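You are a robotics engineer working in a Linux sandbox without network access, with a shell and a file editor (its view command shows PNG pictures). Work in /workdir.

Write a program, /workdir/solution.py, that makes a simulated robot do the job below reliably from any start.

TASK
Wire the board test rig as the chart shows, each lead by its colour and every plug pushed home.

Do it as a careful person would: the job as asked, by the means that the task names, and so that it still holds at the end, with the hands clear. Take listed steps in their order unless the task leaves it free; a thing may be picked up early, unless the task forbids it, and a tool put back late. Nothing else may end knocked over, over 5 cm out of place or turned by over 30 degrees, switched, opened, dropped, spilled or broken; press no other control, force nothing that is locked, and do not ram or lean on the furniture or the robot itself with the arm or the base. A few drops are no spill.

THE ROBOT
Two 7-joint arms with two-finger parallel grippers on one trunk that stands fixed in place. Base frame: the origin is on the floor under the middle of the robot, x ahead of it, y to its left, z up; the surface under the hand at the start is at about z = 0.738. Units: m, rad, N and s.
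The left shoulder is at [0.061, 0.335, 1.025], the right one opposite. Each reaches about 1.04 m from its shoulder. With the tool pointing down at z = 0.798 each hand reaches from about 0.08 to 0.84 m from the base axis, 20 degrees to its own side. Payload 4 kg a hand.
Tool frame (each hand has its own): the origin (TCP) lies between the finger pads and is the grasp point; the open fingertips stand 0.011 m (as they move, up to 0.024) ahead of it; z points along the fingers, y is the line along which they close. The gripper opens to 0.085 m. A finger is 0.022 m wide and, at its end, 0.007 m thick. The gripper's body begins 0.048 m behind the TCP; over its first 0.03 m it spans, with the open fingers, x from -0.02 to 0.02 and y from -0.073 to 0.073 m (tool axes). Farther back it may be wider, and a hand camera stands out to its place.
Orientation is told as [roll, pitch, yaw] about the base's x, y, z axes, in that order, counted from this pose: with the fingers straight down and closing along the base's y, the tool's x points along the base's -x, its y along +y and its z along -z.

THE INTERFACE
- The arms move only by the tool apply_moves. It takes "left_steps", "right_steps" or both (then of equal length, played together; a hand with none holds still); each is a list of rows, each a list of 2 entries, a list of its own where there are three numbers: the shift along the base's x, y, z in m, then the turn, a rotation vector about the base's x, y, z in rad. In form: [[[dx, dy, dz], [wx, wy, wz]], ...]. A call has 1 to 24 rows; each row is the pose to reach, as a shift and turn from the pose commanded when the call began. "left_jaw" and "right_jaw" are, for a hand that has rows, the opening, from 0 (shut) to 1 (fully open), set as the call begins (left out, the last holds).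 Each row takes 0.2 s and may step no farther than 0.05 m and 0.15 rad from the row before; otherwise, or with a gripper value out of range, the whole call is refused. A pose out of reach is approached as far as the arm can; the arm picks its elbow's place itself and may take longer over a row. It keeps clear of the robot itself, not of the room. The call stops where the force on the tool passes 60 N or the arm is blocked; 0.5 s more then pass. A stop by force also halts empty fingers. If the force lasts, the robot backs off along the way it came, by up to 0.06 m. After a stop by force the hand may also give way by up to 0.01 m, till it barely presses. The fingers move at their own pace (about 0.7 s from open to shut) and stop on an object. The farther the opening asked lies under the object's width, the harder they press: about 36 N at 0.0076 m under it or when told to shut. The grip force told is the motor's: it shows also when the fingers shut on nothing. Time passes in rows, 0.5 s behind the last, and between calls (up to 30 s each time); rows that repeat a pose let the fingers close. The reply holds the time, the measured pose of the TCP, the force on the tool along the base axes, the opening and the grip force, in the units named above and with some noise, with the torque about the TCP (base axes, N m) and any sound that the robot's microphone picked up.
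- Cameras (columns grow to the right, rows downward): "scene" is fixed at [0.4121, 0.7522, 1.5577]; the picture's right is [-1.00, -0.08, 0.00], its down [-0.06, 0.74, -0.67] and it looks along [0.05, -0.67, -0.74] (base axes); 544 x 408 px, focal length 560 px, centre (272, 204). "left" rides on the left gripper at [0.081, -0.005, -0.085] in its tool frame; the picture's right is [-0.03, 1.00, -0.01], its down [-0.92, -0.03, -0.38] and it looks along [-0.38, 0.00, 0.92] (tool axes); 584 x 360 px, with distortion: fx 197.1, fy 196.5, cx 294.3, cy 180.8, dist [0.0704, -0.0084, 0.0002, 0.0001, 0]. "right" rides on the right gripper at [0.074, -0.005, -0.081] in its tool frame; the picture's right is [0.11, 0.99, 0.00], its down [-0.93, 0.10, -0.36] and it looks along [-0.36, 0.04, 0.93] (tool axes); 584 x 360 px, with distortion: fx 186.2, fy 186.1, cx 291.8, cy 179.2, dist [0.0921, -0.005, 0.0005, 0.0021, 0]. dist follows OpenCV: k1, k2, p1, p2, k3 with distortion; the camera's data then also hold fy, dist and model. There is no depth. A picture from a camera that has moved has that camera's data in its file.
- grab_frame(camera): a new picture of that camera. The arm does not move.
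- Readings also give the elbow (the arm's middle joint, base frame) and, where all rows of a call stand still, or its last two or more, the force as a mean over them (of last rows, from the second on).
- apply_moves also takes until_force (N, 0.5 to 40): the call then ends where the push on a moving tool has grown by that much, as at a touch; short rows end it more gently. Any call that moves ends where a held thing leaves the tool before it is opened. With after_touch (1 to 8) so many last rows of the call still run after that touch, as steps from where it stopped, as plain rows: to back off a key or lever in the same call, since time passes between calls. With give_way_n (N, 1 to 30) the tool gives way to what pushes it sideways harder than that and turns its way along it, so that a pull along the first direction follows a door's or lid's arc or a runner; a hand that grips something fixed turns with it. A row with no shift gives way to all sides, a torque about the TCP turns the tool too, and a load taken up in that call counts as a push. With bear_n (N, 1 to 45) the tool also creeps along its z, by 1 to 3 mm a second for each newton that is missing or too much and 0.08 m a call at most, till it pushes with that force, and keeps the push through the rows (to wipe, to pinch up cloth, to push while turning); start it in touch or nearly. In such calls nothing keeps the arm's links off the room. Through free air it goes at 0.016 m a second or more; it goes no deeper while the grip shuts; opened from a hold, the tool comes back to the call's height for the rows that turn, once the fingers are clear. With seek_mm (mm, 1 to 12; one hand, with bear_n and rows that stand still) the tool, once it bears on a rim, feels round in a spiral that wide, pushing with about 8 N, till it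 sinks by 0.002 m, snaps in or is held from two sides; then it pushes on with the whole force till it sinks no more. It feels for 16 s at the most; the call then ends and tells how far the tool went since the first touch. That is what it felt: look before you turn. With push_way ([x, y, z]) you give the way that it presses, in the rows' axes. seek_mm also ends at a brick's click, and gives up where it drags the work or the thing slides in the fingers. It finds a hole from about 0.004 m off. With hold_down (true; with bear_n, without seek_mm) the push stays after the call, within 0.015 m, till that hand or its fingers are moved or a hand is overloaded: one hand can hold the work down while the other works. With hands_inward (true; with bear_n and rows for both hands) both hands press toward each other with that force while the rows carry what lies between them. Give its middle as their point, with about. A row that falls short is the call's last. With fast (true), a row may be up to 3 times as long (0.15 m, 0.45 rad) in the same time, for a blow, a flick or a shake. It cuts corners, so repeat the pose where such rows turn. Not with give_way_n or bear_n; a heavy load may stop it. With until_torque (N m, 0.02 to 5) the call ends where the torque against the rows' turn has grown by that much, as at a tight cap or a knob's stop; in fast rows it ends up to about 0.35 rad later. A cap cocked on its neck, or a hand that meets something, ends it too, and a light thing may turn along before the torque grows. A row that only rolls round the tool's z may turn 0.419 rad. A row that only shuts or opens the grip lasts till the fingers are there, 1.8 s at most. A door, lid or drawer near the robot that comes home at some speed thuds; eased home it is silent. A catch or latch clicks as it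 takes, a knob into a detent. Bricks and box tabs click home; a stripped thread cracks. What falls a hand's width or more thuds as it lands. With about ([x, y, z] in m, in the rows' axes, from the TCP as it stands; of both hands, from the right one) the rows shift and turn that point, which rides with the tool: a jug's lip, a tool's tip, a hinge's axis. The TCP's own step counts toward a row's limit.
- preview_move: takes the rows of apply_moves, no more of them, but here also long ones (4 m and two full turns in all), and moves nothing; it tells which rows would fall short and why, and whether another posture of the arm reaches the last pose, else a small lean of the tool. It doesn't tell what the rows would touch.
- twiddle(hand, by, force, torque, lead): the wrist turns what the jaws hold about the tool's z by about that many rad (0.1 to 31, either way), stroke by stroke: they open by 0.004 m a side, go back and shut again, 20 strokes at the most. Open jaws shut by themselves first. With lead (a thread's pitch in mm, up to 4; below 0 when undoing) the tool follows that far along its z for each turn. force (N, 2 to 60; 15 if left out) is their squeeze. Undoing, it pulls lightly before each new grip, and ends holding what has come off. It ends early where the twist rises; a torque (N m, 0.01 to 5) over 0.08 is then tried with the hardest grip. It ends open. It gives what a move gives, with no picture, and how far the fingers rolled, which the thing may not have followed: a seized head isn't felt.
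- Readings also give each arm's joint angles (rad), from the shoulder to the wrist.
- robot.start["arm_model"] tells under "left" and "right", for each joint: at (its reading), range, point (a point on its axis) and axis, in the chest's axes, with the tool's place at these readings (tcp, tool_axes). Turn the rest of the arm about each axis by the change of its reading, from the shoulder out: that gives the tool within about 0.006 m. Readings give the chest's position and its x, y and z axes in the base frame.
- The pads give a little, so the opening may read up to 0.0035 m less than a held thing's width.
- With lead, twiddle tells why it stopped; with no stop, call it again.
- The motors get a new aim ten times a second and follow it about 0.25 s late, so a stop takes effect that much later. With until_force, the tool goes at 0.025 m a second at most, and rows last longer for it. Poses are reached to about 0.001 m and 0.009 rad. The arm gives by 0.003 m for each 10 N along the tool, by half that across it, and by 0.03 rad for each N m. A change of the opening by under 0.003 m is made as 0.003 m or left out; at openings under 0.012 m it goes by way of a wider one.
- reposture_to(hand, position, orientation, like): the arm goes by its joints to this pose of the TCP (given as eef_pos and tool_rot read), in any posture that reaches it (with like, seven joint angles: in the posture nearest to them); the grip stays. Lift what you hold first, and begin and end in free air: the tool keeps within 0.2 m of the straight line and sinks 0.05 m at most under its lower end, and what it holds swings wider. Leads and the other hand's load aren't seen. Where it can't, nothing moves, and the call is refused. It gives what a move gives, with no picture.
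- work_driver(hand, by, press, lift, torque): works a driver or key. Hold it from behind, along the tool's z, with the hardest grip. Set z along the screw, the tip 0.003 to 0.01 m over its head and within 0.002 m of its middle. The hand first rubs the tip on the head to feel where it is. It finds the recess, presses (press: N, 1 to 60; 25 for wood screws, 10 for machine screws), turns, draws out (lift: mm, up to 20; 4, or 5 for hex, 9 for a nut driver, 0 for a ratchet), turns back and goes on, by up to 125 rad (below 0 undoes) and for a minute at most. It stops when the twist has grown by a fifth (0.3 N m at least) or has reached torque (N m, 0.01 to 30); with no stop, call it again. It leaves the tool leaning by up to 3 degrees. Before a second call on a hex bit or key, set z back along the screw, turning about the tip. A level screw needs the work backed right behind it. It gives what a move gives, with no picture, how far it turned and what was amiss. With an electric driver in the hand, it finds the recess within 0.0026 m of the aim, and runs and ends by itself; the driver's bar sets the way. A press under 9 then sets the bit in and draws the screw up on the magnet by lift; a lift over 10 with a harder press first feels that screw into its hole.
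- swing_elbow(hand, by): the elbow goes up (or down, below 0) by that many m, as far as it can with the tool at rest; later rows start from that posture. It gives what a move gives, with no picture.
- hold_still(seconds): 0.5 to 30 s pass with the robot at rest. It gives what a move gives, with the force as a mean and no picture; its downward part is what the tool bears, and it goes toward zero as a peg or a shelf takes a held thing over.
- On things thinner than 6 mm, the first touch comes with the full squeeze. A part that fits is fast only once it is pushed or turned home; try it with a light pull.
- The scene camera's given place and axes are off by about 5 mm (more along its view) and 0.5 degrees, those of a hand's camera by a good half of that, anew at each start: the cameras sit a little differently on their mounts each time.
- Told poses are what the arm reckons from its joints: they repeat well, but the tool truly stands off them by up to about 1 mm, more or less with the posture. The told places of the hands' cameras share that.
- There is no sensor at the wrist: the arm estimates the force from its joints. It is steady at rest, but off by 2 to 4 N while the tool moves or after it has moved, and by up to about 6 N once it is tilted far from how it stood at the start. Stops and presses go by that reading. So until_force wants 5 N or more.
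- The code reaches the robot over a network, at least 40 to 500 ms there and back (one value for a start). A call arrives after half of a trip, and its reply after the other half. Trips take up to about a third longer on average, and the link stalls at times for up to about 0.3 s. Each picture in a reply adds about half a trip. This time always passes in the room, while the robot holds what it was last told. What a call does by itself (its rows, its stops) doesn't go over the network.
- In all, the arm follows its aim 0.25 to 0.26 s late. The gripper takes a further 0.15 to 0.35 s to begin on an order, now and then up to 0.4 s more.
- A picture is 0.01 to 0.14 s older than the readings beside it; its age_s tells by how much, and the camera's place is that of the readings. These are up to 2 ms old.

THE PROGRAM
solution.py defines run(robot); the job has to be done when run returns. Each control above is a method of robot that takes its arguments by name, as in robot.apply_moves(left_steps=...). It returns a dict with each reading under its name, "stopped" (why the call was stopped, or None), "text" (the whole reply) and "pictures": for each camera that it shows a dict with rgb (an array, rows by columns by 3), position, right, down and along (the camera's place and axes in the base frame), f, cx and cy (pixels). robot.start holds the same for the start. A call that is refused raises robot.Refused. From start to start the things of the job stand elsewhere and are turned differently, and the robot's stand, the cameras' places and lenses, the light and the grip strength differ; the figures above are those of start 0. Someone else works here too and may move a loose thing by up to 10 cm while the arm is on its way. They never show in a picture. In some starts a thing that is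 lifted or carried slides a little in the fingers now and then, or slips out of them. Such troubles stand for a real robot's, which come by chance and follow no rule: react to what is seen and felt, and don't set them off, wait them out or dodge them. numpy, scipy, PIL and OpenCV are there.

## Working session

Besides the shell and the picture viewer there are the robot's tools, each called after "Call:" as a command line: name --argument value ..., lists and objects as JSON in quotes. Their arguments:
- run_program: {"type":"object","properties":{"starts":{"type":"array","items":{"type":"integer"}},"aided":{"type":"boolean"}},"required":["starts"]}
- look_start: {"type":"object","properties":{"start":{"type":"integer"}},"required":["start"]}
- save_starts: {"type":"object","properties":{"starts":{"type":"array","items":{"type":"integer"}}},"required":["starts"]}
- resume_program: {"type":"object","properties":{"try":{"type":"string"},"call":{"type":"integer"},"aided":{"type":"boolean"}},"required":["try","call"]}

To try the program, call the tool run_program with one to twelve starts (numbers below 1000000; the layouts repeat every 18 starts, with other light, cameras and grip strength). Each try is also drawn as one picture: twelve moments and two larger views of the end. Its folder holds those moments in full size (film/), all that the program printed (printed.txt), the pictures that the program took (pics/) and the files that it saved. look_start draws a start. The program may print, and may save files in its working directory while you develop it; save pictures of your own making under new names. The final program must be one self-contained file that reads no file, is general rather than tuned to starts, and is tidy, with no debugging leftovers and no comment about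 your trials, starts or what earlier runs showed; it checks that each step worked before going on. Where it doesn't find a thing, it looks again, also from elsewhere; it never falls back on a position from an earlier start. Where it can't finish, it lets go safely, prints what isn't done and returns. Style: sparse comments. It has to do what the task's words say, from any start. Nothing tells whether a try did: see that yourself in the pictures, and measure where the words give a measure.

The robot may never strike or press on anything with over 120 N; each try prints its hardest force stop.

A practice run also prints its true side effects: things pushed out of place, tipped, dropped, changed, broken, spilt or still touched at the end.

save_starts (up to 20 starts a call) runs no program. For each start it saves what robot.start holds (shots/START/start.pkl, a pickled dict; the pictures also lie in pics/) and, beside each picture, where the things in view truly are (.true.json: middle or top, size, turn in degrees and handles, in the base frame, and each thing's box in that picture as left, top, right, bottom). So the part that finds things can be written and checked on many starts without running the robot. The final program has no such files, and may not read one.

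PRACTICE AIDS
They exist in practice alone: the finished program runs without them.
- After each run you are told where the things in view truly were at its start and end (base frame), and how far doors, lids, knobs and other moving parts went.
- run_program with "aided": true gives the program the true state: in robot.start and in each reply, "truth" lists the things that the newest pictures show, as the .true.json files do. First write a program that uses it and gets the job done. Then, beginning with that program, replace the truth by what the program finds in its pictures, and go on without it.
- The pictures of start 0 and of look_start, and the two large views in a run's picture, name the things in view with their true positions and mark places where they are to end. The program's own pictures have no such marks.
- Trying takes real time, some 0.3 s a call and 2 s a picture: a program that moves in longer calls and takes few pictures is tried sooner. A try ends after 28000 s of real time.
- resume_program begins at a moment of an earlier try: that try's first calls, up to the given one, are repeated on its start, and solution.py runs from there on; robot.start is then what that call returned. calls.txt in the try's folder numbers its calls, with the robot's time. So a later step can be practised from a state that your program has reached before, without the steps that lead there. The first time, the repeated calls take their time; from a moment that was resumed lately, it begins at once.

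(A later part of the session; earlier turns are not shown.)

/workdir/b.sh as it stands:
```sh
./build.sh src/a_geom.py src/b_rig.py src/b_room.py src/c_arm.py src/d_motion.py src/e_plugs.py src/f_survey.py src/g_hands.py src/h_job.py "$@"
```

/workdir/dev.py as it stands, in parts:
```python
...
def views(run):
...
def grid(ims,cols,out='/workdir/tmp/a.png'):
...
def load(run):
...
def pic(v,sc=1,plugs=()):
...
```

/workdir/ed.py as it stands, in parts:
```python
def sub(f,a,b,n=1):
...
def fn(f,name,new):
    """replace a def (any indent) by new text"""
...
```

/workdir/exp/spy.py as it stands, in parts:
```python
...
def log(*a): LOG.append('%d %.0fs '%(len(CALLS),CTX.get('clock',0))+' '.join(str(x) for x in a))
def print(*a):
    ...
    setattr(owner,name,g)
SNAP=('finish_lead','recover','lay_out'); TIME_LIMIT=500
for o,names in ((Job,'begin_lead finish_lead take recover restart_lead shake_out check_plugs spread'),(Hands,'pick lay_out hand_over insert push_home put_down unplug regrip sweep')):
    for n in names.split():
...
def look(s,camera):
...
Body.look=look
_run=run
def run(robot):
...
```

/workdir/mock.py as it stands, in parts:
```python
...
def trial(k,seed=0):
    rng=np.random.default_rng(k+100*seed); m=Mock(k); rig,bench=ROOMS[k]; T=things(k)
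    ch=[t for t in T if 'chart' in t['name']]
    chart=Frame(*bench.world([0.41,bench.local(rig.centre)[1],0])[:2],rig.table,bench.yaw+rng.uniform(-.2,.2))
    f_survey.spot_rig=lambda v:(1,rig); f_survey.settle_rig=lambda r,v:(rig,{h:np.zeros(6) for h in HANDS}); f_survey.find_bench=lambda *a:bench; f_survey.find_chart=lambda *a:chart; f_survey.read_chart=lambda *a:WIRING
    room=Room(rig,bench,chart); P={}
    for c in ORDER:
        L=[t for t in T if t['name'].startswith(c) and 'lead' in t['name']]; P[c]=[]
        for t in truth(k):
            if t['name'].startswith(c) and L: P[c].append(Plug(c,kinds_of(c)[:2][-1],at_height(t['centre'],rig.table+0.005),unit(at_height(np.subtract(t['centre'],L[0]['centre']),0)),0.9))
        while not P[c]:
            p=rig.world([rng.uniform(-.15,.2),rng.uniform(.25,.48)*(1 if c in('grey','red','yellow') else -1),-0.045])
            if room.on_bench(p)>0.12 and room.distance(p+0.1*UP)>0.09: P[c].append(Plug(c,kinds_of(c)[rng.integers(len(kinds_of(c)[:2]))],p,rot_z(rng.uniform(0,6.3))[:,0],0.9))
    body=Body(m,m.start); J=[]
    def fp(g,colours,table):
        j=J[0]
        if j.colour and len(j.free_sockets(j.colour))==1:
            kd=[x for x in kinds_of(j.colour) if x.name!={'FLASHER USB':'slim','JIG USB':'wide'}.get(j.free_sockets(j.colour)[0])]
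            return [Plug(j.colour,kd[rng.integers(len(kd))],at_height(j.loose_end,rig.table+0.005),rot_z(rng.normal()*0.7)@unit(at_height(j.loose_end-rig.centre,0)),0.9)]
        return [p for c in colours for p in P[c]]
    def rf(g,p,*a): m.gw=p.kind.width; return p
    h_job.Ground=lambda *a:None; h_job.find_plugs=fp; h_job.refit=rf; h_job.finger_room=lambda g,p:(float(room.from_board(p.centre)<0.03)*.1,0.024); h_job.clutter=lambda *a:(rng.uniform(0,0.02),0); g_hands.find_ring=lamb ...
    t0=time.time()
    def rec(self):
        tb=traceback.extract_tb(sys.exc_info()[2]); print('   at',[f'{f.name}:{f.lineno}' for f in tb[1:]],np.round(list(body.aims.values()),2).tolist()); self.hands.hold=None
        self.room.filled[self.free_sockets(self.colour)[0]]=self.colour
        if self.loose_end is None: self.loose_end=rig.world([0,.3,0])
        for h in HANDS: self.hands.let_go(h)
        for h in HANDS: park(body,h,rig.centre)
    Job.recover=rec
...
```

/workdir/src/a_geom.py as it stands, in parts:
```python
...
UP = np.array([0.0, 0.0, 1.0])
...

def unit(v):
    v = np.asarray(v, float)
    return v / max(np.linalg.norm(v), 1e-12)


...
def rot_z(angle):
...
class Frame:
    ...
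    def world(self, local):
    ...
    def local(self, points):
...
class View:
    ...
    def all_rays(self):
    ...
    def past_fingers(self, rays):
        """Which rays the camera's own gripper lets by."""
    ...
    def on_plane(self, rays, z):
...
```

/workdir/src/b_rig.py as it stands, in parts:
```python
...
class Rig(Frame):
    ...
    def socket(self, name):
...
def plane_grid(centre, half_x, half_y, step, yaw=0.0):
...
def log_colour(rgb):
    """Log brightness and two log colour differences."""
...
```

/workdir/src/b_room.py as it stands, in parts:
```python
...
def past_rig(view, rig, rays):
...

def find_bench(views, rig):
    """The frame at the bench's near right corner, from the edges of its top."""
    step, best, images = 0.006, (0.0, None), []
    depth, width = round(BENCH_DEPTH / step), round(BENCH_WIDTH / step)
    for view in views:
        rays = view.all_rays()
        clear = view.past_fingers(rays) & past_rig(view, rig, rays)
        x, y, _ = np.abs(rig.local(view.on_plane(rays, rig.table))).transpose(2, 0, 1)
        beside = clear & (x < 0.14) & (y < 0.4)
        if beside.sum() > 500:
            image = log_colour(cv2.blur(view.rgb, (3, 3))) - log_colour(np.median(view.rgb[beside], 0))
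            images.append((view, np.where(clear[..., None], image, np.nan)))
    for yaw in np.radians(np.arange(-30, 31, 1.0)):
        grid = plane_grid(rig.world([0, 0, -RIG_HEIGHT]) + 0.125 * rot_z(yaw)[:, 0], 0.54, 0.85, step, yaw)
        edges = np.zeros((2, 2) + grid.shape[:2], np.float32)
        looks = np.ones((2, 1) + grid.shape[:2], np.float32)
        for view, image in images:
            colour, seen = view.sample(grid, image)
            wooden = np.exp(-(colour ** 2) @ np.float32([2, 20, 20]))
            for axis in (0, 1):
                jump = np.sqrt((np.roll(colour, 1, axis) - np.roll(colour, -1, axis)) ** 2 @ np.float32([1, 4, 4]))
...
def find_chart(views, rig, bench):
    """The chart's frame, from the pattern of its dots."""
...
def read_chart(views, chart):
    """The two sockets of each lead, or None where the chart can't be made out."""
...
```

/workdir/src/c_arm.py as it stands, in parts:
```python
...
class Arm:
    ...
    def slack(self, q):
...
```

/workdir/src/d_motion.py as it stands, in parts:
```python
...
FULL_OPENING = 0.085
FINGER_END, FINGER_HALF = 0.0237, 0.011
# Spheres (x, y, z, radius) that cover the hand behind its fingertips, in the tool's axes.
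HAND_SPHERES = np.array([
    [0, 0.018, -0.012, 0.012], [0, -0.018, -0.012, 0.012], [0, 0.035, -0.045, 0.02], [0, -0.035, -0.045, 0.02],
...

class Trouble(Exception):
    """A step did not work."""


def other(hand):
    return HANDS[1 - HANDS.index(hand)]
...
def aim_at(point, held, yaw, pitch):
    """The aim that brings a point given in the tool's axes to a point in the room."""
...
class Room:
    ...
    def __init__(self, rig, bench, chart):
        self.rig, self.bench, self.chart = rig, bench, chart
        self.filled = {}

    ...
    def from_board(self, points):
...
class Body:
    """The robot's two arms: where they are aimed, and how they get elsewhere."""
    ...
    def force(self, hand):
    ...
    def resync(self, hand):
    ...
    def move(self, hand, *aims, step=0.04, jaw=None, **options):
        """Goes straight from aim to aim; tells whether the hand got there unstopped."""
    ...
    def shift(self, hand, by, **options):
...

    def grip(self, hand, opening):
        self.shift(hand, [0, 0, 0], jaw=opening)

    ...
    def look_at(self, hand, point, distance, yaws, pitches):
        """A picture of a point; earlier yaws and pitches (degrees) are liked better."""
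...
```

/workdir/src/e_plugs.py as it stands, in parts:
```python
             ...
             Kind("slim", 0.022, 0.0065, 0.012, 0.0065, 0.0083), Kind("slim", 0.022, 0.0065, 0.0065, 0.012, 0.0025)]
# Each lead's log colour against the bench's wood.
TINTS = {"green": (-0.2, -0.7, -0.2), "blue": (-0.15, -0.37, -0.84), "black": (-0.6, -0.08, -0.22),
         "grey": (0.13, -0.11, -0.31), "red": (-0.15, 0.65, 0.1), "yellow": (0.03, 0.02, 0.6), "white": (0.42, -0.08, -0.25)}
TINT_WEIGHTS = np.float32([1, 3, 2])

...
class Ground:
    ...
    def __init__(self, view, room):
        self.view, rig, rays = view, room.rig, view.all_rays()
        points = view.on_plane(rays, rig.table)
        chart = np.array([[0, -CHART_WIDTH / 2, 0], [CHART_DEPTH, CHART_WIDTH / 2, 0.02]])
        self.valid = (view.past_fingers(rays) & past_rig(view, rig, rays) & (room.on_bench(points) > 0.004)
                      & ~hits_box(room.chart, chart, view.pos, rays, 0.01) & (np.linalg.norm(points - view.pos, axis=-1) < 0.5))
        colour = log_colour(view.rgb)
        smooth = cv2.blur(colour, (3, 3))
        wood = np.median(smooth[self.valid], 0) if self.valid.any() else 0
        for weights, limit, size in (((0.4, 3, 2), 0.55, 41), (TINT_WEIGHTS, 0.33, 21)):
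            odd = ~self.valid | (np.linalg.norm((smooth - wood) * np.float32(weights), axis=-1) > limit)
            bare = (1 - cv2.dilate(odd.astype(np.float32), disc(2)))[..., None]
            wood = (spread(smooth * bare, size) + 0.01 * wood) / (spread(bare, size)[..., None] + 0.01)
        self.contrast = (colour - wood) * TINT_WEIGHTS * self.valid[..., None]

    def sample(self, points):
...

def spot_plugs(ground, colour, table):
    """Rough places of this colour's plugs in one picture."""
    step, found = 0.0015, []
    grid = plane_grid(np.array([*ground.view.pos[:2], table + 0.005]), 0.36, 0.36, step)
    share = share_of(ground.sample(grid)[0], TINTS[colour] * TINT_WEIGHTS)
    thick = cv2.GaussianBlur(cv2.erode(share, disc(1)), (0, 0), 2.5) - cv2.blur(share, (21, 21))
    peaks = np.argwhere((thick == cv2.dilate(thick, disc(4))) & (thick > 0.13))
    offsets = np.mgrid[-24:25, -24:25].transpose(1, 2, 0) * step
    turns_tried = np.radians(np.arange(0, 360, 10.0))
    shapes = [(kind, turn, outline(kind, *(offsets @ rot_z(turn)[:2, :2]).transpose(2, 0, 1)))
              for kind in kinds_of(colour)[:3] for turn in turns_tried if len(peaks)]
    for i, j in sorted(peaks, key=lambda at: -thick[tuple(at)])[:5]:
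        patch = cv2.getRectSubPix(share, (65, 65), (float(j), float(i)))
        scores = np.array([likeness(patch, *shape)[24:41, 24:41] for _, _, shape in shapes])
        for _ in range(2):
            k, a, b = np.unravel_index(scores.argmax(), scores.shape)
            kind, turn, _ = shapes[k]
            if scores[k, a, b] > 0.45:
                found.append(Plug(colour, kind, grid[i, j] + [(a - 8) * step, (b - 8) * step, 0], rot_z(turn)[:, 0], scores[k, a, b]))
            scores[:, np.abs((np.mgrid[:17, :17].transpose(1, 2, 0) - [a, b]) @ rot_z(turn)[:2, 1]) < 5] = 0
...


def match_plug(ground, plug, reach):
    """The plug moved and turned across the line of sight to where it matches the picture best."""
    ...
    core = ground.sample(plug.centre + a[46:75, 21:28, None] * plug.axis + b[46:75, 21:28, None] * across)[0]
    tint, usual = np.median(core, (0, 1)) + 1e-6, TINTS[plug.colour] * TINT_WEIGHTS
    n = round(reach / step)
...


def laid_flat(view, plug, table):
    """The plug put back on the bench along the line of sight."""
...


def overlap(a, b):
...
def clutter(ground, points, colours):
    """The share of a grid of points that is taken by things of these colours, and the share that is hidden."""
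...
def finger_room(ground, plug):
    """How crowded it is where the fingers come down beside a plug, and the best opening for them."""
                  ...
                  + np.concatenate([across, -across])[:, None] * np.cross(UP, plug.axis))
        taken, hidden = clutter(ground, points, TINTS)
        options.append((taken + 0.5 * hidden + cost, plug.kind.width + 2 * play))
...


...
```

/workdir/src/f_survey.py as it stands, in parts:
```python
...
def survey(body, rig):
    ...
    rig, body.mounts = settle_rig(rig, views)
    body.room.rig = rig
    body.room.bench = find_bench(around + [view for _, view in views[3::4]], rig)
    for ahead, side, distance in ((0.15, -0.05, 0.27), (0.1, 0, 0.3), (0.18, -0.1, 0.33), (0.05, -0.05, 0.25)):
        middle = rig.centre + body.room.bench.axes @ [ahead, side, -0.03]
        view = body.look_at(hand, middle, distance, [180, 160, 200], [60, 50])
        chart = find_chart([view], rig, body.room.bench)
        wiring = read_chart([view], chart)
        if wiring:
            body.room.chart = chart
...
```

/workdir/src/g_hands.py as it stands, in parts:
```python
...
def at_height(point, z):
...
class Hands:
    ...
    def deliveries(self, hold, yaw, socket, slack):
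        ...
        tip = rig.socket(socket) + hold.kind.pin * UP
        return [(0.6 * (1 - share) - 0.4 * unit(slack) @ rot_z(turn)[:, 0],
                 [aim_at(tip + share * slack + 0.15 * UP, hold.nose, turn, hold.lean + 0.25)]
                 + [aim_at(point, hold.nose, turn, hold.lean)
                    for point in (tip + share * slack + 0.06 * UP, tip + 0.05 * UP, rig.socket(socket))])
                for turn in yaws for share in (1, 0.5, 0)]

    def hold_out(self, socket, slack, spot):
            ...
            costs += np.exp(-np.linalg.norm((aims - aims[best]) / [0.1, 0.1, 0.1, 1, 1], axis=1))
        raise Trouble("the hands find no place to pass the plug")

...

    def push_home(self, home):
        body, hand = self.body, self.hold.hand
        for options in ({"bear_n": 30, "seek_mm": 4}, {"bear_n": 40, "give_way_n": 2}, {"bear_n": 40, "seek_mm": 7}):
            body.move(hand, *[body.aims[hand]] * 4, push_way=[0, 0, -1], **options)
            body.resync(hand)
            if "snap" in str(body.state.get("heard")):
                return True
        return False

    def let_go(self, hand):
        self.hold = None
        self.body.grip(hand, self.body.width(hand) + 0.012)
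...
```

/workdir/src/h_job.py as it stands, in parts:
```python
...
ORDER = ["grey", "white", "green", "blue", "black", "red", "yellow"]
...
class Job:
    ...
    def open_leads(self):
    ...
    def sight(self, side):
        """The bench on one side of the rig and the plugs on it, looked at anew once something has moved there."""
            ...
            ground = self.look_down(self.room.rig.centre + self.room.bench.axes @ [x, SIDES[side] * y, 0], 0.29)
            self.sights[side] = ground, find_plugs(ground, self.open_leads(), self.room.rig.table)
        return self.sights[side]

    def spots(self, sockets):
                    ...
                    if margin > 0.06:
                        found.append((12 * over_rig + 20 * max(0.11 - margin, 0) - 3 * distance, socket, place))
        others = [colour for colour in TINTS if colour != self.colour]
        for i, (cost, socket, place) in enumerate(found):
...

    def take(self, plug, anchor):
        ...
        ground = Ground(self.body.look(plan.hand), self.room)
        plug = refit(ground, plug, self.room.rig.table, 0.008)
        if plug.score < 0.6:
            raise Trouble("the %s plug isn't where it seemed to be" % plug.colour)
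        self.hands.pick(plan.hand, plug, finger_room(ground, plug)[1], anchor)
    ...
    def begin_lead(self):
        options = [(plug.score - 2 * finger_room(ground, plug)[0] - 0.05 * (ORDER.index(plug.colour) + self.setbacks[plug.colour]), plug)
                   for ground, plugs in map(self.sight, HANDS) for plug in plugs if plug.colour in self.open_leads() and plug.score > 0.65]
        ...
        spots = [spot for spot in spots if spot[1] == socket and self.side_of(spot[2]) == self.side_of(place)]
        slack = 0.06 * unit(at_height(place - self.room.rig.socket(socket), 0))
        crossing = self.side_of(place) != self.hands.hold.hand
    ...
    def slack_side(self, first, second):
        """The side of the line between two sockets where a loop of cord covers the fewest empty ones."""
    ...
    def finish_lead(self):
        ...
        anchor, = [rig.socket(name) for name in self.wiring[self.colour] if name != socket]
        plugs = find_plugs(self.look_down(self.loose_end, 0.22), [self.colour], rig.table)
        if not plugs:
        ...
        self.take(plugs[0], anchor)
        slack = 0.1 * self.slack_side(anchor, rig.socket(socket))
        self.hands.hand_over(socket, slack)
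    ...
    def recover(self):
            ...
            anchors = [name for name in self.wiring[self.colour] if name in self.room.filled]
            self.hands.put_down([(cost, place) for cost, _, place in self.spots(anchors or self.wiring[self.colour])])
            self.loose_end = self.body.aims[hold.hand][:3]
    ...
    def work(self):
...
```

```bash
cd /workdir; python3 - <<'E'
from ed import *
# tints
sub('e','''# Each lead's log colour against the bench's wood.
TINTS = {"green": (-0.2, -0.7, -0.2), "blue": (-0.15, -0.37, -0.84), "black": (-0.6, -0.08, -0.22),
         "grey": (0.13, -0.11, -0.31), "red": (-0.15, 0.65, 0.1), "yellow": (0.03, 0.02, 0.6), "white": (0.42, -0.08, -0.25)}
''','''# The leads' log colours against the bench's wood; the pale ones against the regulator's top.
TINTS = {"green": (-0.2, -0.7, -0.2), "blue": (-0.15, -0.37, -0.84), "black": (-0.6, -0.08, -0.22),
         "red": (-0.15, 0.65, 0.1), "yellow": (0.03, 0.02, 0.6)}
PALE_TINTS = {"white": (0.09, 0.03, 0.04), "grey": (-0.21, 0.0, -0.02)}
''')
sub('e','''        self.view, rig, rays = view, room.rig, view.all_rays()
''','''        self.view, self.table, rig, rays = view, room.rig.table, room.rig, view.all_rays()
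        tints = {**TINTS, **{colour: room.pale + tint for colour, tint in PALE_TINTS.items()}}
        self.tints = {colour: tint * TINT_WEIGHTS for colour, tint in tints.items()}
''')
sub('e','TINTS[colour] * TINT_WEIGHTS','ground.tints[colour]',0)
sub('e','TINTS[plug.colour] * TINT_WEIGHTS','ground.tints[plug.colour]')
sub('e','clutter(ground, points, TINTS)','clutter(ground, points, ground.tints)')
sub('e','def spot_plugs(ground, colour, table):','def spot_plugs(ground, colour):')
sub('e','[*ground.view.pos[:2], table + 0.005]','[*ground.view.pos[:2], ground.table + 0.005]')
fn('e','laid_flat','''
def laid_flat(ground, plug):
    """The plug put back on the bench along the line of sight."""
    rays = plug.centre + np.outer([-0.01, 0.01], plug.axis) - ground.view.pos
    ends = ground.view.on_plane(rays, ground.table + plug.kind.height / 2)
    return plug._replace(centre=ends.mean(0), axis=unit(ends[1] - ends[0]))
''')
fn('e','refit','''
def refit(ground, plug, reach):
    """The best match near a plug, of any kind and either way round, among the colours that look like it."""
    tries = [laid_flat(ground, plug._replace(colour=colour, kind=kind, axis=sign * plug.axis))
             for colour in (PALE_TINTS if plug.colour in PALE_TINTS else [plug.colour])
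             for kind in kinds_of(colour) for sign in (1, -1)]
    return laid_flat(ground, max((match_plug(ground, one, reach) for one in tries), key=lambda one: one.score))
''')
fn('e','find_plugs','''
def find_plugs(ground, colours):
    """The plugs that lie on the bench in a picture, clearest first."""
    found = [refit(ground, rough, 0.005) for colour in colours for rough in spot_plugs(ground, colour)]
    kept = []
    for plug in sorted(found, key=lambda plug: -plug.score):
        if plug.score > 0.6 and not any(overlap(known, plug) for known in kept):
            kept.append(plug)
    return [plug for plug in kept if plug.colour in colours]
''')
sub('src/b_room.py','''def find_bench(views, rig):''','''def wood_colour(view, rig):
    """The log colour of the bench beside the rig, if the picture shows enough of it."""
    rays = view.all_rays()
    x, y, _ = np.abs(rig.local(view.on_plane(rays, rig.table))).transpose(2, 0, 1)
    beside = view.past_fingers(rays) & past_rig(view, rig, rays) & (x < 0.14) & (y > 0.2) & (y < 0.4)
    return log_colour(np.median(view.rgb[beside], 0)) if beside.sum() > 500 else None


def pale_tint(views, rig):
    """The log colour of the regulator's top against the wood."""
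    top, tints = plane_grid(rig.world([0.059, -0.006, 0]), 0.035, 0.06, 0.004), []
    for view in views:
        (rgb, seen), wood = view.sample(top), wood_colour(view, rig)
        seen &= view.past_fingers(top - view.pos)
        if seen.mean() > 0.5 and wood is not None:
            tints.append(log_colour(np.percentile(rgb[seen], 70, axis=0)) - wood)
    if not tints:
        raise Trouble("the bench doesn't show beside the rig")
    return np.median(tints, 0)


def find_bench(views, rig):''')
sub('src/b_room.py','''        rays = view.all_rays()
        clear = view.past_fingers(rays) & past_rig(view, rig, rays)
        x, y, _ = np.abs(rig.local(view.on_plane(rays, rig.table))).transpose(2, 0, 1)
        beside = clear & (x < 0.14) & (y < 0.4)
        if beside.sum() > 500:
            image = log_colour(cv2.blur(view.rgb, (3, 3))) - log_colour(np.median(view.rgb[beside], 0))
            images.append((view, np.where(clear[..., None], image, np.nan)))
''','''        rays, wood = view.all_rays(), wood_colour(view, rig)
        if wood is not None:
            clear = view.past_fingers(rays) & past_rig(view, rig, rays)
            images.append((view, np.where(clear[..., None], log_colour(cv2.blur(view.rgb, (3, 3))) - wood, np.nan)))
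''')
sub('d','''class Trouble(Exception):
    """A step did not work."""


''','')
sub('a','''def unit(v):''','''class Trouble(Exception):
    """A step did not work."""


def unit(v):''')
sub('d','self.filled = {}','self.filled, self.pale = {}, None')
sub('d','''    def grip(self, hand, opening):''','''    def unload(self, hand):
        """Takes back what the arm has given under a push."""
        self.resync(hand)
        if np.linalg.norm(self.force(hand)) > 6:
            self.shift(hand, self.force(hand) * GIVE)
            self.resync(hand)

    def grip(self, hand, opening):''')
sub('d','FINGER_END, FINGER_HALF = 0.0237, 0.011\n','FINGER_END, FINGER_HALF = 0.0237, 0.011\nGIVE = np.array([0.00015, 0.00015, 0.00028])  # m per N\n')
sub('f','''    body.room.rig = rig
''','''    body.room.rig, body.room.pale = rig, pale_tint([view for _, view in views], rig)
''')
sub('f','''    for ahead, side, distance in ((0.15, -0.05, 0.27), (0.1, 0, 0.3), (0.18, -0.1, 0.33), (0.05, -0.05, 0.25)):
        middle = rig.centre + body.room.bench.axes @ [ahead, side, -0.03]
        view = body.look_at(hand, middle, distance, [180, 160, 200], [60, 50])
        chart = find_chart([view], rig, body.room.bench)
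        wiring = read_chart([view], chart)
''','''    views = []
    for offset, distance in (((0.15, -0.05, -0.03), 0.27), ((0.18, -0.08, 0.03), 0.3), ((0.1, 0, -0.03), 0.3),
                             ((0.2, 0.02, 0.06), 0.3), ((0.08, -0.12, -0.03), 0.25)):
        views.append(body.look_at(hand, rig.centre + body.room.bench.axes @ offset, distance, [180, 160, 200], [60, 50]))
        chart = find_chart(views, rig, body.room.bench)
        wiring = read_chart(views, chart)
''')
sub('g','''        return [(0.6 * (1 - share) - 0.4 * unit(slack) @ rot_z(turn)[:, 0],
                 [aim_at(tip + share * slack + 0.15 * UP, hold.nose, turn, hold.lean + 0.25)]
                 + [aim_at(point, hold.nose, turn, hold.lean)
                    for point in (tip + share * slack + 0.06 * UP, tip + 0.05 * UP, rig.socket(socket))])
''','''        aside, low = at_height(slack, 0), min(slack[2], 0.05)
        return [(0.6 * (1 - share) - 0.4 * unit(aside) @ rot_z(turn)[:, 0],
                 [aim_at(tip + share * aside + slack[2] * UP, hold.nose, turn, hold.lean + 0.25)]
                 + [aim_at(point, hold.nose, turn, hold.lean)
                    for point in (tip + share * aside + low * UP, tip + low * UP, rig.socket(socket))])
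''')
fn('g','push_home','''
    def push_home(self, home):
        body, hand = self.body, self.hold.hand
        for options in ({"bear_n": 35, "seek_mm": 4}, {"bear_n": 45, "give_way_n": 2}, {"bear_n": 45, "seek_mm": 7}):
            body.move(hand, *[body.aims[hand]] * 4, push_way=[0, 0, -1], **options)
            snapped = "snap" in str(body.state.get("heard"))
            body.unload(hand)
            if snapped or body.aims[hand][2] < home[2] - 0.006:
                return snapped
        return False
''')
sub('h','find_plugs(ground, self.open_leads(), self.room.rig.table)','find_plugs(ground, self.open_leads())')
sub('h','refit(ground, plug, self.room.rig.table, 0.008)\n        if plug.score < 0.6:\n            raise Trouble("the %s plug isn\'t where it seemed to be" % plug.colour)','refit(ground, plug, 0.008)\n        if plug.score < 0.6 or plug.colour != self.colour:\n            raise Trouble("the plug isn\'t where it seemed to be")')
sub('h','[self.colour], rig.table)','[self.colour])')
sub('h','others = [colour for colour in TINTS if colour != self.colour]','others = [colour for colour in ORDER if colour != self.colour]')
sub('h','slack = 0.06 * unit(at_height(place - self.room.rig.socket(socket), 0))','slack = 0.06 * unit(at_height(place - self.room.rig.socket(socket), 0)) + 0.035 * UP')
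sub('h','slack = 0.1 * self.slack_side(anchor, rig.socket(socket))','slack = 0.1 * self.slack_side(anchor, rig.socket(socket)) + 0.15 * UP')
sub('h','''found.append((12 * over_rig + 20 * max(0.11 - margin, 0) - 3 * distance, socket, place))''','''drawn_in = room.from_board(line[0] + 0.16 * rot_z(turn)[:, 0])
                        found.append((6 * over_rig - 12 * drawn_in + 20 * max(0.11 - margin, 0) - 3 * distance, socket, place))''')
sub('h','''options = [(plug.score - 2 * finger_room(ground, plug)[0] - 0.05''','''options = [(plug.score - 2 * finger_room(ground, plug)[0] + 0.05 * (plug.kind.name == "wide") - 0.05''')
sub('exp/spy.py','TIME_LIMIT=500','TIME_LIMIT=1500')
sub('exp/spy.py','''_run=run''','''_grip=Body.grip
def grip(s,hand,opening):
    if STACK[-1:]==['hand_over'] and opening==0: STACK.append('hov_at'); s.look(hand); s.look(other(hand)); STACK.pop()
    _grip(s,hand,opening)
Body.grip=grip
_sb=Body.start_best
def sb(s,plans,jaw=None):
    p=_sb(s,plans,jaw)
    if STACK[-1:]==['hand_over'] and jaw==0.04: STACK.append('hov_back'); s.look(p.hand); STACK.pop()
    return p
Body.start_best=sb
_park=park
def park(body,hand,busy):
    if STACK[-1:]==['hand_over']: STACK.append('hov_after'); body.look(hand); STACK.pop()
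    _park(body,hand,busy)
_run=run''')
E
bash b.sh exp/spy.py; sed -i 's/def fp(g,colours,table)/def fp(g,colours)/; s/f_survey.find_bench=lambda/f_survey.pale_tint=lambda *a:0; f_survey.find_bench=lambda/' mock.py; time python3 mock.py 0 1
```

```text
1 902s r15; 
real	0m23.567s
user	0m23.231s
sys	0m0.244s
```

Call:
run_program --starts '[0,1,3,9,10,11]'

```text
start 0: the program ran to its end; ended at 1502 s after 757 calls; force stops 0; side effects: none; picture: runs/023_start0/film.png
truly, at the start (base frame, m): grey test lead middle [0.74, 0.143, 0.74]; grey barrel plug middle [0.714, 0.243, 0.743], turned 8.0 degrees; grey barrel plug middle [0.756, 0.246, 0.743], turned -24.0 degrees; red test lead middle [0.442, 0.235, 0.74]; red banana plug middle [0.465, 0.342, 0.743], turned -21.0 degrees; red banana plug middle [0.503, 0.327, 0.743], turned 159.0 degrees; yellow test lead middle [0.542, 0.289, 0.74]; yellow banana plug middle [0.638, 0.359, 0.743], turned 102.0 degrees; yellow banana plug middle [0.631, 0.317, 0.742], turned -90.0 degrees; black test lead middle [0.407, -0.288, 0.74]; black banana plug middle [0.517, -0.289, 0.743], turned -104.0 degrees; black banana plug middle [0.506, -0.328, 0.743], turned 76.0 degrees; blue test lead middle [0.412, -0.465, 0.744]; blue banana plug middle [0.486, -0.409, 0.743], turned -60.0 degrees; blue banana plug middle [0.541, -0.472, 0.743], turned 140.0 degrees; green test lead middle [0.319, -0.481, 0.74]
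truly, at the end (base frame, m): grey test lead middle [0.67, 0.181, 0.782]; grey barrel plug middle [0.688, 0.304, 0.745], turned 9.0 degrees; grey barrel plug middle [0.627, 0.218, 0.796], turned -116.0 degrees; red test lead middle [0.51, -0.116, 0.778]; red banana plug middle [0.605, -0.01, 0.792], turned -148.0 degrees; red banana plug middle [0.464, -0.273, 0.743], turned 168.0 degrees; yellow test lead middle [0.541, 0.33, 0.74]; yellow banana plug middle [0.643, 0.358, 0.743], turned -106.0 degrees; yellow banana plug middle [0.646, 0.321, 0.743], turned 70.0 degrees; black test lead middle [0.535, -0.016, 0.802]; black banana plug middle [0.609, 0.047, 0.792], turned -176.0 degrees; black banana plug middle [0.506, -0.111, 0.743], turned 84.0 degrees; blue test lead middle [0.409, -0.448, 0.74]; blue banana plug middle [0.493, -0.404, 0.743], turned -60.0 degrees; blue banana plug middle [0.508, -0.405, 0.743], turned -36.0 degrees; green test lead middle [0.508, -0.072, 0.791]
662 red lead: the right hand doesn't hold the plug as it should.
675 red lead: the plug isn't where it seemed to be.
688 red lead: the plug isn't where it seemed to be.
700 red lead: the plug isn't where it seemed to be.
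711 red lead: the right arm finds no clear way on.
728 blue lead: the right hand doesn't hold the plug as it should.
745 blue lead: the right hand didn't get there: stopped in row 3 (right hand): the held thing left the tool; the c
View(self.robot.grab_frame(camera=camera)["pictures"][camera])
                ~~~~~~~~~~~~~~~~~~~~~^^^^^^^^^^^^^^^
  File "solution.py", line 1414, in f
    if CTX.get('clock',0)>TIME_LIMIT: raise SystemError('time')
                                      ^^^^^^^^^^^^^^^^^^^^^^^^^
SystemError: time
 
44 setbacks, 1502 s sim, 2189 s real

start 1: the program ran to its end; ended at 1317 s after 696 calls; force stops 0; side effects: none; picture: runs/023_start1/film.png
truly, at the start (base frame, m): grey test lead middle [0.552, 0.323, 0.745]; grey barrel plug middle [0.528, 0.422, 0.747], turned -18.0 degrees; grey barrel plug middle [0.628, 0.419, 0.747], turned -56.0 degrees; red test lead middle [0.394, 0.324, 0.746]; red banana plug middle [0.392, 0.423, 0.747], turned -6.0 degrees; red banana plug middle [0.373, 0.427, 0.747], turned -1.0 degrees; yellow test lead middle [0.458, 0.338, 0.745]; yellow banana plug middle [0.468, 0.423, 0.747], turned -28.0 degrees; yellow banana plug middle [0.493, 0.455, 0.747], turned 159.0 degrees; black test lead middle [0.404, -0.205, 0.745]; black banana plug middle [0.515, -0.198, 0.747], turned -100.0 degrees; black banana plug middle [0.507, -0.237, 0.747], turned 80.0 degrees; blue test lead middle [0.356, -0.273, 0.745]; blue banana plug middle [0.463, -0.263, 0.747], turned -102.0 degrees; blue banana plug middle [0.456, -0.338, 0.747], turned 60.0 degrees; green test lead middle [0.32, -0.462, 0.745]
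truly, at the end (base frame, m): grey test lead middle [0.534, 0.21, 0.809]; grey barrel plug middle [0.605, 0.332, 0.749], turned -76.0 degrees; grey barrel plug middle [0.567, 0.184, 0.8], turned -120.0 degrees; red test lead middle [0.586, -0.116, 0.785]; red banana plug middle [0.51, -0.229, 0.747], turned 135.0 degrees; red banana plug middle [0.533, -0.043, 0.797], turned -90.0 degrees; yellow test lead middle [0.564, -0.084, 0.783]; yellow banana plug middle [0.516, -0.208, 0.747], turned 139.0 degrees; yellow banana plug middle [0.528, -0.084, 0.797], turned -91.0 degrees; black test lead middle [0.608, -0.07, 0.789]; black banana plug middle [0.54, 0.014, 0.797], turned -1.0 degrees; black banana plug middle [0.578, -0.219, 0.747], turned -9.0 degrees; blue test lead middle [0.431, -0.015, 0.811]; blue banana plug middle [0.419, 0.029, 0.797], turned -174.0 degrees; blue banana plug middle [0.407, -0.069, 0.797], turned 0.0 degrees; green test lead middle [0.46, 0.017, 0.814]
636 red lead: the red lead's second plug isn't in sight.
645 red lead: the red lead's second plug isn't in sight.
654 red lead: the red lead's second plug isn't in sight.
663 red lead: the red lead's second plug isn't in sight.
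672 red lead: the red lead's second plug isn't in sight.
681 red lead: the red lead's second plug isn't in sight.
690 red lead: the red lead's second plug isn't in sight.
696 Not done: ['DC IN', 'REGULATOR +', 'BAT -', 'BAT +'] 
34 setbacks, 1317 s sim, 2099 s real

start 3: the program ran to its end; ended at 1204 s after 631 calls; force stops 2, the hardest at 60 N; side effects: none; picture: runs/023_start3/film.png
truly, at the start (base frame, m): grey test lead middle [0.666, 0.28, 0.749]; grey barrel plug middle [0.682, 0.365, 0.751], turned -170.0 degrees; grey barrel plug middle [0.707, 0.378, 0.751], turned 160.0 degrees; red test lead middle [0.494, 0.282, 0.75]; red banana plug middle [0.494, 0.405, 0.751], turned -157.0 degrees; red banana plug middle [0.496, 0.365, 0.751], turned -10.0 degrees; yellow test lead middle [0.53, 0.329, 0.749]; yellow banana plug middle [0.569, 0.433, 0.751], turned -37.0 degrees; yellow banana plug middle [0.601, 0.409, 0.751], turned 144.0 degrees; black test lead middle [0.441, -0.227, 0.749]; black banana plug middle [0.55, -0.236, 0.751], turned -105.0 degrees; black banana plug middle [0.539, -0.275, 0.751], turned 75.0 degrees; blue test lead middle [0.312, -0.2, 0.747]; blue banana plug middle [0.428, -0.234, 0.751], turned 59.0 degrees; blue banana plug middle [0.372, -0.281, 0.751], turned 75.0 degrees; green test lead middle [0.414, -0.4, 0.751]
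truly, at the end (base frame, m): grey test lead middle [0.666, 0.28, 0.749]; grey barrel plug middle [0.682, 0.365, 0.751], turned -170.0 degrees; grey barrel plug middle [0.707, 0.378, 0.751], turned 160.0 degrees; red test lead middle [0.494, 0.282, 0.75]; red banana plug middle [0.494, 0.405, 0.751], turned -157.0 degrees; red banana plug middle [0.496, 0.365, 0.751], turned -10.0 degrees; yellow test lead middle [0.53, 0.329, 0.749]; yellow banana plug middle [0.569, 0.433, 0.751], turned -37.0 degrees; yellow banana plug middle [0.601, 0.409, 0.751], turned 144.0 degrees; black test lead middle [0.62, -0.02, 0.825]; black banana plug middle [0.666, -0.03, 0.801], turned -157.0 degrees; black banana plug middle [0.591, 0.021, 0.801], turned 177.0 degrees; blue test lead middle [0.489, -0.061, 0.825]; blue banana plug middle [0.544, -0.018, 0.801], turned -65.0 degrees; blue banana plug middle [0.534, -0.117, 0.801], turned -169.0 degrees; green test lead middle [0.458, -0.143, 0.784]
552 yellow lead: no arm can get there.
565 white lead: the right arm finds no clear way on.
577 red lead: no arm can get there.
588 red lead: no arm can get there.
600 yellow lead: no arm can get there.
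613 white lead: the right arm finds no clear way on.
625 yellow lead: no arm can get there.
631 Not done: ['DC OUT', 'DC IN', 'REGULATOR +', 'AMMETER IN', 'AMMETER OUT', 'FLASHER USB', 'JIG USB', 'BAT +', ' 
40 setbacks, 1204 s sim, 1555 s real

start 9: the program ran to its end; ended at 1503 s after 769 calls; force stops 0; side effects: rig grey lead b is still touched; rig grey lead is still touched; picture: runs/023_start9/film.png
truly, at the start (base frame, m): grey test lead middle [0.679, 0.065, 0.738]; grey barrel plug middle [0.632, 0.163, 0.74], turned 28.0 degrees; grey barrel plug middle [0.695, 0.17, 0.74], turned 177.0 degrees; red test lead middle [0.449, 0.2, 0.738]; red banana plug middle [0.48, 0.273, 0.74], turned 157.0 degrees; red banana plug middle [0.444, 0.312, 0.74], turned -31.0 degrees; yellow test lead middle [0.531, 0.217, 0.738]; yellow banana plug middle [0.552, 0.336, 0.74], turned -40.0 degrees; yellow banana plug middle [0.595, 0.288, 0.74], turned -45.0 degrees; black test lead middle [0.381, -0.313, 0.739]; black banana plug middle [0.49, -0.32, 0.74], turned -103.0 degrees; black banana plug middle [0.481, -0.359, 0.74], turned 114.0 degrees; blue test lead middle [0.283, -0.336, 0.739]; blue banana plug middle [0.384, -0.367, 0.74], turned 110.0 degrees; blue banana plug middle [0.334, -0.453, 0.74], turned 40.0 degrees; green test lead middle [0.376, -0.362, 0.739]
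truly, at the end (base frame, m): grey test lead middle [0.594, 0.173, 0.917]; grey barrel plug middle [0.585, 0.187, 0.762], turned 152.0 degrees; grey barrel plug middle [0.604, 0.169, 0.989], turned 158.0 degrees; red test lead middle [0.502, -0.209, 0.779]; red banana plug middle [0.483, -0.11, 0.79], turned -96.0 degrees; red banana plug middle [0.426, -0.32, 0.741], turned -36.0 degrees; yellow test lead middle [0.538, -0.252, 0.779]; yellow banana plug middle [0.583, -0.376, 0.741], turned -134.0 degrees; yellow banana plug middle [0.477, -0.152, 0.79], turned -96.0 degrees; black test lead middle [0.426, -0.352, 0.739]; black banana plug middle [0.497, -0.305, 0.74], turned -96.0 degrees; blue test lead middle [0.374, -0.163, 0.799]; blue banana plug middle [0.348, -0.308, 0.741], turned -107.0 degrees; blue banana plug middle [0.356, -0.134, 0.791], turned 29.0 degrees; green test lead middle [0.378, -0.141, 0.798]; green banana plug middle [0.319, -0.285, 0.741], turned -100.0 degrees
557 grey lead: the left arm finds no clear way on.
575 black lead: the right hand didn't get there: stopped in row 3 (right hand): the held thing left the tool; the 
609 grey lead: the right hand doesn't hold the plug as it should.
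626 grey lead: no plug is in sight.
664 grey lead: the plug didn't go into DC OUT.
705 grey lead: the plug didn't go into DC OUT.
747 grey lead: the plug didn't go into DC OUT.
View(self.robot.grab_frame(camera=camera)["pictures"][camera])
                ~~~~~~~~~~~~~~~~~~~~~^^^^^^^^^^^^^^^
  File "solution.py", line 1414, in f
    if CTX.get('clock',0)>TIME_LIMIT: raise SystemError('time')
                                      ^^^^^^^^^^^^^^^^^^^^^^^^^
SystemError: time
 
47 setbacks, 1502 s sim, 2361 s real

start 10: the program ran to its end; ended at 56 s after 26 calls; force stops 0; side effects: none; picture: runs/023_start10/film.png
truly, at the start (base frame, m): grey test lead middle [0.568, 0.454, 0.736]; grey barrel plug middle [0.51, 0.489, 0.738], turned 29.0 degrees; grey barrel plug middle [0.479, 0.546, 0.738], turned -124.0 degrees; red test lead middle [0.379, 0.335, 0.736]; red banana plug middle [0.31, 0.422, 0.738], turned 38.0 degrees; red banana plug middle [0.346, 0.44, 0.738], turned -157.0 degrees; yellow test lead middle [0.409, 0.352, 0.737]; yellow banana plug middle [0.421, 0.422, 0.738], turned -46.0 degrees; yellow banana plug middle [0.465, 0.472, 0.738], turned -24.0 degrees; black test lead middle [0.463, -0.162, 0.736]; black banana plug middle [0.567, -0.133, 0.738], turned -83.0 degrees; black banana plug middle [0.572, -0.173, 0.738], turned 98.0 degrees; blue test lead middle [0.458, -0.252, 0.736]; blue banana plug middle [0.561, -0.213, 0.738], turned 118.0 degrees; blue banana plug middle [0.562, -0.282, 0.738], turned -111.0 degrees; green test lead middle [0.443, -0.433, 0.736]
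truly, at the end (base frame, m): grey test lead middle [0.568, 0.454, 0.736]; grey barrel plug middle [0.51, 0.489, 0.738], turned 29.0 degrees; grey barrel plug middle [0.479, 0.546, 0.738], turned -124.0 degrees; red test lead middle [0.379, 0.335, 0.736]; red banana plug middle [0.31, 0.422, 0.738], turned 38.0 degrees; red banana plug middle [0.346, 0.44, 0.738], turned -157.0 degrees; yellow test lead middle [0.409, 0.352, 0.737]; yellow banana plug middle [0.421, 0.422, 0.738], turned -46.0 degrees; yellow banana plug middle [0.465, 0.472, 0.738], turned -24.0 degrees; black test lead middle [0.463, -0.162, 0.736]; black banana plug middle [0.567, -0.133, 0.738], turned -83.0 degrees; black banana plug middle [0.572, -0.173, 0.738], turned 98.0 degrees; blue test lead middle [0.458, -0.252, 0.736]; blue banana plug middle [0.561, -0.213, 0.738], turned 118.0 degrees; blue banana plug middle [0.562, -0.282, 0.738], turned -111.0 degrees; green test lead middle [0.443, -0.433, 0.736]
^^^^^^^^^^^^^^^^^^^
  File "solution.py", line 1019, in survey
    rig, body.mounts = settle_rig(rig, views)
                       ~~~~~~~~~~^^^^^^^^^^^^
  File "solution.py", line 986, in settle_rig
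    raise Trouble("the rig's sockets don't show")
<run_path>.Trouble: the rig's sockets don't show
 
0 setbacks, 56 s sim, 59 s real

start 11: the program ran to its end; ended at 553 s after 322 calls; force stops 0; side effects: test rig was pushed out of place; rig blue lead a is still touched; rig blue lead is still touched; picture: runs/023_start11/film.png
truly, at the start (base frame, m): grey test lead middle [0.508, 0.271, 0.735]; grey barrel plug middle [0.532, 0.367, 0.737], turned -11.0 degrees; grey barrel plug middle [0.544, 0.372, 0.737], turned 169.0 degrees; red test lead middle [0.367, 0.253, 0.735]; red banana plug middle [0.361, 0.347, 0.737], turned -154.0 degrees; red banana plug middle [0.402, 0.339, 0.737], turned -69.0 degrees; yellow test lead middle [0.463, 0.286, 0.735]; yellow banana plug middle [0.434, 0.393, 0.737], turned 5.0 degrees; yellow banana plug middle [0.474, 0.396, 0.737], turned -176.0 degrees; black test lead middle [0.369, -0.231, 0.735]; black banana plug middle [0.482, -0.246, 0.737], turned -114.0 degrees; black banana plug middle [0.454, -0.288, 0.737], turned 83.0 degrees; blue test lead middle [0.329, -0.322, 0.734]; blue banana plug middle [0.427, -0.313, 0.737], turned -97.0 degrees; blue banana plug middle [0.445, -0.354, 0.737], turned 79.0 degrees; green test lead middle [0.347, -0.33, 0.738]
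truly, at the end (base frame, m): grey test lead middle [0.666, 0.389, 0.735]; grey barrel plug middle [0.612, 0.456, 0.737], turned 79.0 degrees; red test lead middle [0.393, 0.319, 0.735]; red banana plug middle [0.381, 0.412, 0.737], turned -143.0 degrees; red banana plug middle [0.422, 0.41, 0.737], turned -60.0 degrees; yellow test lead middle [0.626, 0.409, 0.735]; yellow banana plug middle [0.506, 0.446, 0.737], turned -84.0 degrees; yellow banana plug middle [0.586, 0.452, 0.737], turned -105.0 degrees; black test lead middle [0.369, -0.231, 0.735]; black banana plug middle [0.482, -0.246, 0.737], turned -114.0 degrees; black banana plug middle [0.454, -0.289, 0.737], turned 81.0 degrees; blue test lead middle [0.511, 0.288, 0.923]; blue banana plug middle [0.614, 0.312, 0.975], turned 27.0 degrees; blue banana plug middle [0.383, 0.257, 0.79], turned 81.0 degrees; green test lead middle [0.391, 0.16, 0.772]; green banana plug middle [0.421, 0.276, 0.789], turned -71.0 degrees
204 green lead: the green lead's second plug isn't in sight.
213 green lead: the green lead's second plug isn't in sight.
222 green lead: the green lead's second plug isn't in sight.
231 green lead: the green lead's second plug isn't in sight.
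240 green lead: the green lead's second plug isn't in sight.
282 blue lead: the blue lead's second plug isn't in sight.
318 blue lead: the plug didn't go into TEST +.

    ~~~~~~~~~~~^^^^^^^^^^^^^^
  File "solution.py", line 1080, in follow
    best = self.body.choose(self.hold.hand, paths, np.array(costs))
  File "solution.py", line 760, in choose
    raise Trouble("the %s arm finds no clear way on" % hand)
<run_path>.Trouble: the left arm finds no clear way on
 
18 setbacks, 552 s sim, 925 s real
```

```bash
cd /workdir; cat > ev.py <<'E'
# ev.py runglob : compact event list
import sys,glob,re
SH=[("doesn't hold the plug as it should","badhold"),("second plug isn't in sight","NO2"),("isn't where it seemed","refit"),("finds no clear way on","noway"),("held thing left","DROP"),("no arm can get","noarm"),("didn't go into","NOSEAT"),("no plug is in sight","NO1"),("no place to pass","nopass")]
for r in sorted(glob.glob('runs/'+sys.argv[1]+'/log.txt')):
    out=[];last=''
    for l in open(r):
        m=re.match(r'(\d+) \d+s +(\S+)(.*)',l)
        if not m: continue
        n,w,rest=m.groups()
        if w=='PRINT':
            s=[b for a,b in SH if a in rest]; c=re.search(r'the (\w+) lead',rest)
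            e='%s/%s@%s'%(c.group(1)[:3]+c.group(1)[-1] if c else '',s[0] if s else rest[-70:],last)
        elif w.startswith('['):
            e=' '.join(k for k in ('snap','pop','thud') if re.search('heard:.*'+k,rest))
            if e=='snap': e='+'+sock
            if not e: continue
        else:
            last=w
            if w=='insert': sock=rest.split('[')[0].strip().replace(' ','')
            if w not in('unplug','tug','sweep','regrip'): continue
            e=w
        if out and out[-1][1]==e: out[-1][2]+=1
        else: out.append([n,e,1])
    print(r[5:-8]+':',' '.join('%s:%s%s'%(n,e,'*%d'%k if k>1 else '') for n,e,k in out),'\n')
E
python3 ev.py '023*'
```

```text
023_start0: 56:+FLASHERUSB 62:whie/NO2@finish_lead*8 164:+DCOUT 170:grey/NO2@finish_lead*8 252:blue/badhold@pick 287:+VOLTMETER- 293:gren/NO2@finish_lead*8 371:redd/refit@take 407:+REGULATOR- 440:blak/NOSEAT@push_home 455:blak/NO2@finish_lead*7 548:redd/NOSEAT@push_home 564:yelw/noarm@take 605:+AMMETERIN 640:redd/NOSEAT@push_home 662:redd/badhold@pick 675:redd/refit@take*3 711:redd/noway@pick 728:blue/badhold@pick 745:blue/DROP@pick 

023_start1: 58:+DCOUT 64:grey/NO2@finish_lead*8 164:+FLASHERUSB 192:+JIGUSB 197:gren/noarm@take*2 246:+VOLTMETER+ 275:+TEST+ 306:+REGULATOR- 312:blak/NO2@finish_lead*8 414:+VOLTMETER- 443:+TEST- 477:+AMMETEROUT 486:yelw/refit@take*8 614:+AMMETERIN 627:redd/badhold@pick 636:redd/NO2@finish_lead*7 696:/ Not done: ['DC IN', 'REGULATOR +', 'BAT -', 'BAT +']@recover 

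023_start10:  

023_start11: 35:gren/noarm@take 72:+JIGUSB 78:whie/NO2@finish_lead 89:whie/refit@take 98:whie/NO2@finish_lead*6 179:+VOLTMETER- 185:gren/NO2@finish_lead*7 276:+VOLTMETER+ 282:blue/NO2@finish_lead 318:blue/NOSEAT@push_home 

023_start3: 35:grey/noarm@take 69:+VOLTMETER- 75:gren/NO2@finish_lead*8 150:grey/noarm@take*2 196:+VOLTMETER+ 223:+TEST+ 229:redd/noarm@take 241:grey/noarm@take*2 266:whie/noway@pick 278:whie/noarm@take 289:grey/noarm@take 323:+BAT- 352:+REGULATOR- 359:yelw/noarm@take 373:whie/noway@pick 385:redd/noarm@take 396:grey/noarm@take 408:yelw/noarm@take 421:whie/noway@pick 433:redd/noarm@take 444:grey/noarm@take 456:yelw/noarm@take 469:whie/noway@pick 481:redd/noarm@take*2 504:yelw/noarm@take 517:whie/noway@pick 529:redd/noarm@take 540:yelw/noarm@take*2 565:whie/noway@pick 577:redd/noarm@take*2 600:yelw/noarm@take 613:whie/noway@pick 625:yelw/noarm@take 631:/METER IN', 'AMMETER OUT', 'FLASHER USB', 'JIG USB', 'BAT +', 'TEST -']@recover 

023_start9: 59:+VOLTMETER- 65:gren/NO2@finish_lead*8 164:+VOLTMETER+ 170:blue/NO2@finish_lead*8 270:+AMMETERIN 276:redd/NO2@finish_lead*8 375:+AMMETEROUT 381:yelw/NO2@finish_lead*8 474:+JIGUSB 480:whie/NO2@finish_lead*8 557:grey/noway@pick 575:blak/DROP@pick 609:grey/badhold@hand_over 626:grey/NO1@begin_lead 664:grey/NOSEAT@push_home*3 
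```

```bash
cd /workdir; cat > mv.py <<'E'
# mv.py run cols scale start:n[,n..] ... : pictures taken at or just before call n
from dev import *
ims=[]
for a in sys.argv[4:]:
    s,ns=a.split(':'); room,V,d=load(sys.argv[1]+'_start'+s)
    for n in ns.split(','):
        if n[0]=='s': v=min([v for v in V if v.camera=='scene'],key=lambda v:abs(v.n-int(n[1:])))
        else: v=[v for v in V if v.n<=int(n) and v.camera!='scene'][-1]
        im=pic(v,float(sys.argv[3])); cv2.putText(im,s,(3,28),0,0.5,(0,255,255)); ims.append(im)
grid(ims,int(sys.argv[2]))
E
python3 mv.py 023 3 0.9 0:61,169,292 1:63,311 9:64,169,275 3:74
```

```text
(no output)
```

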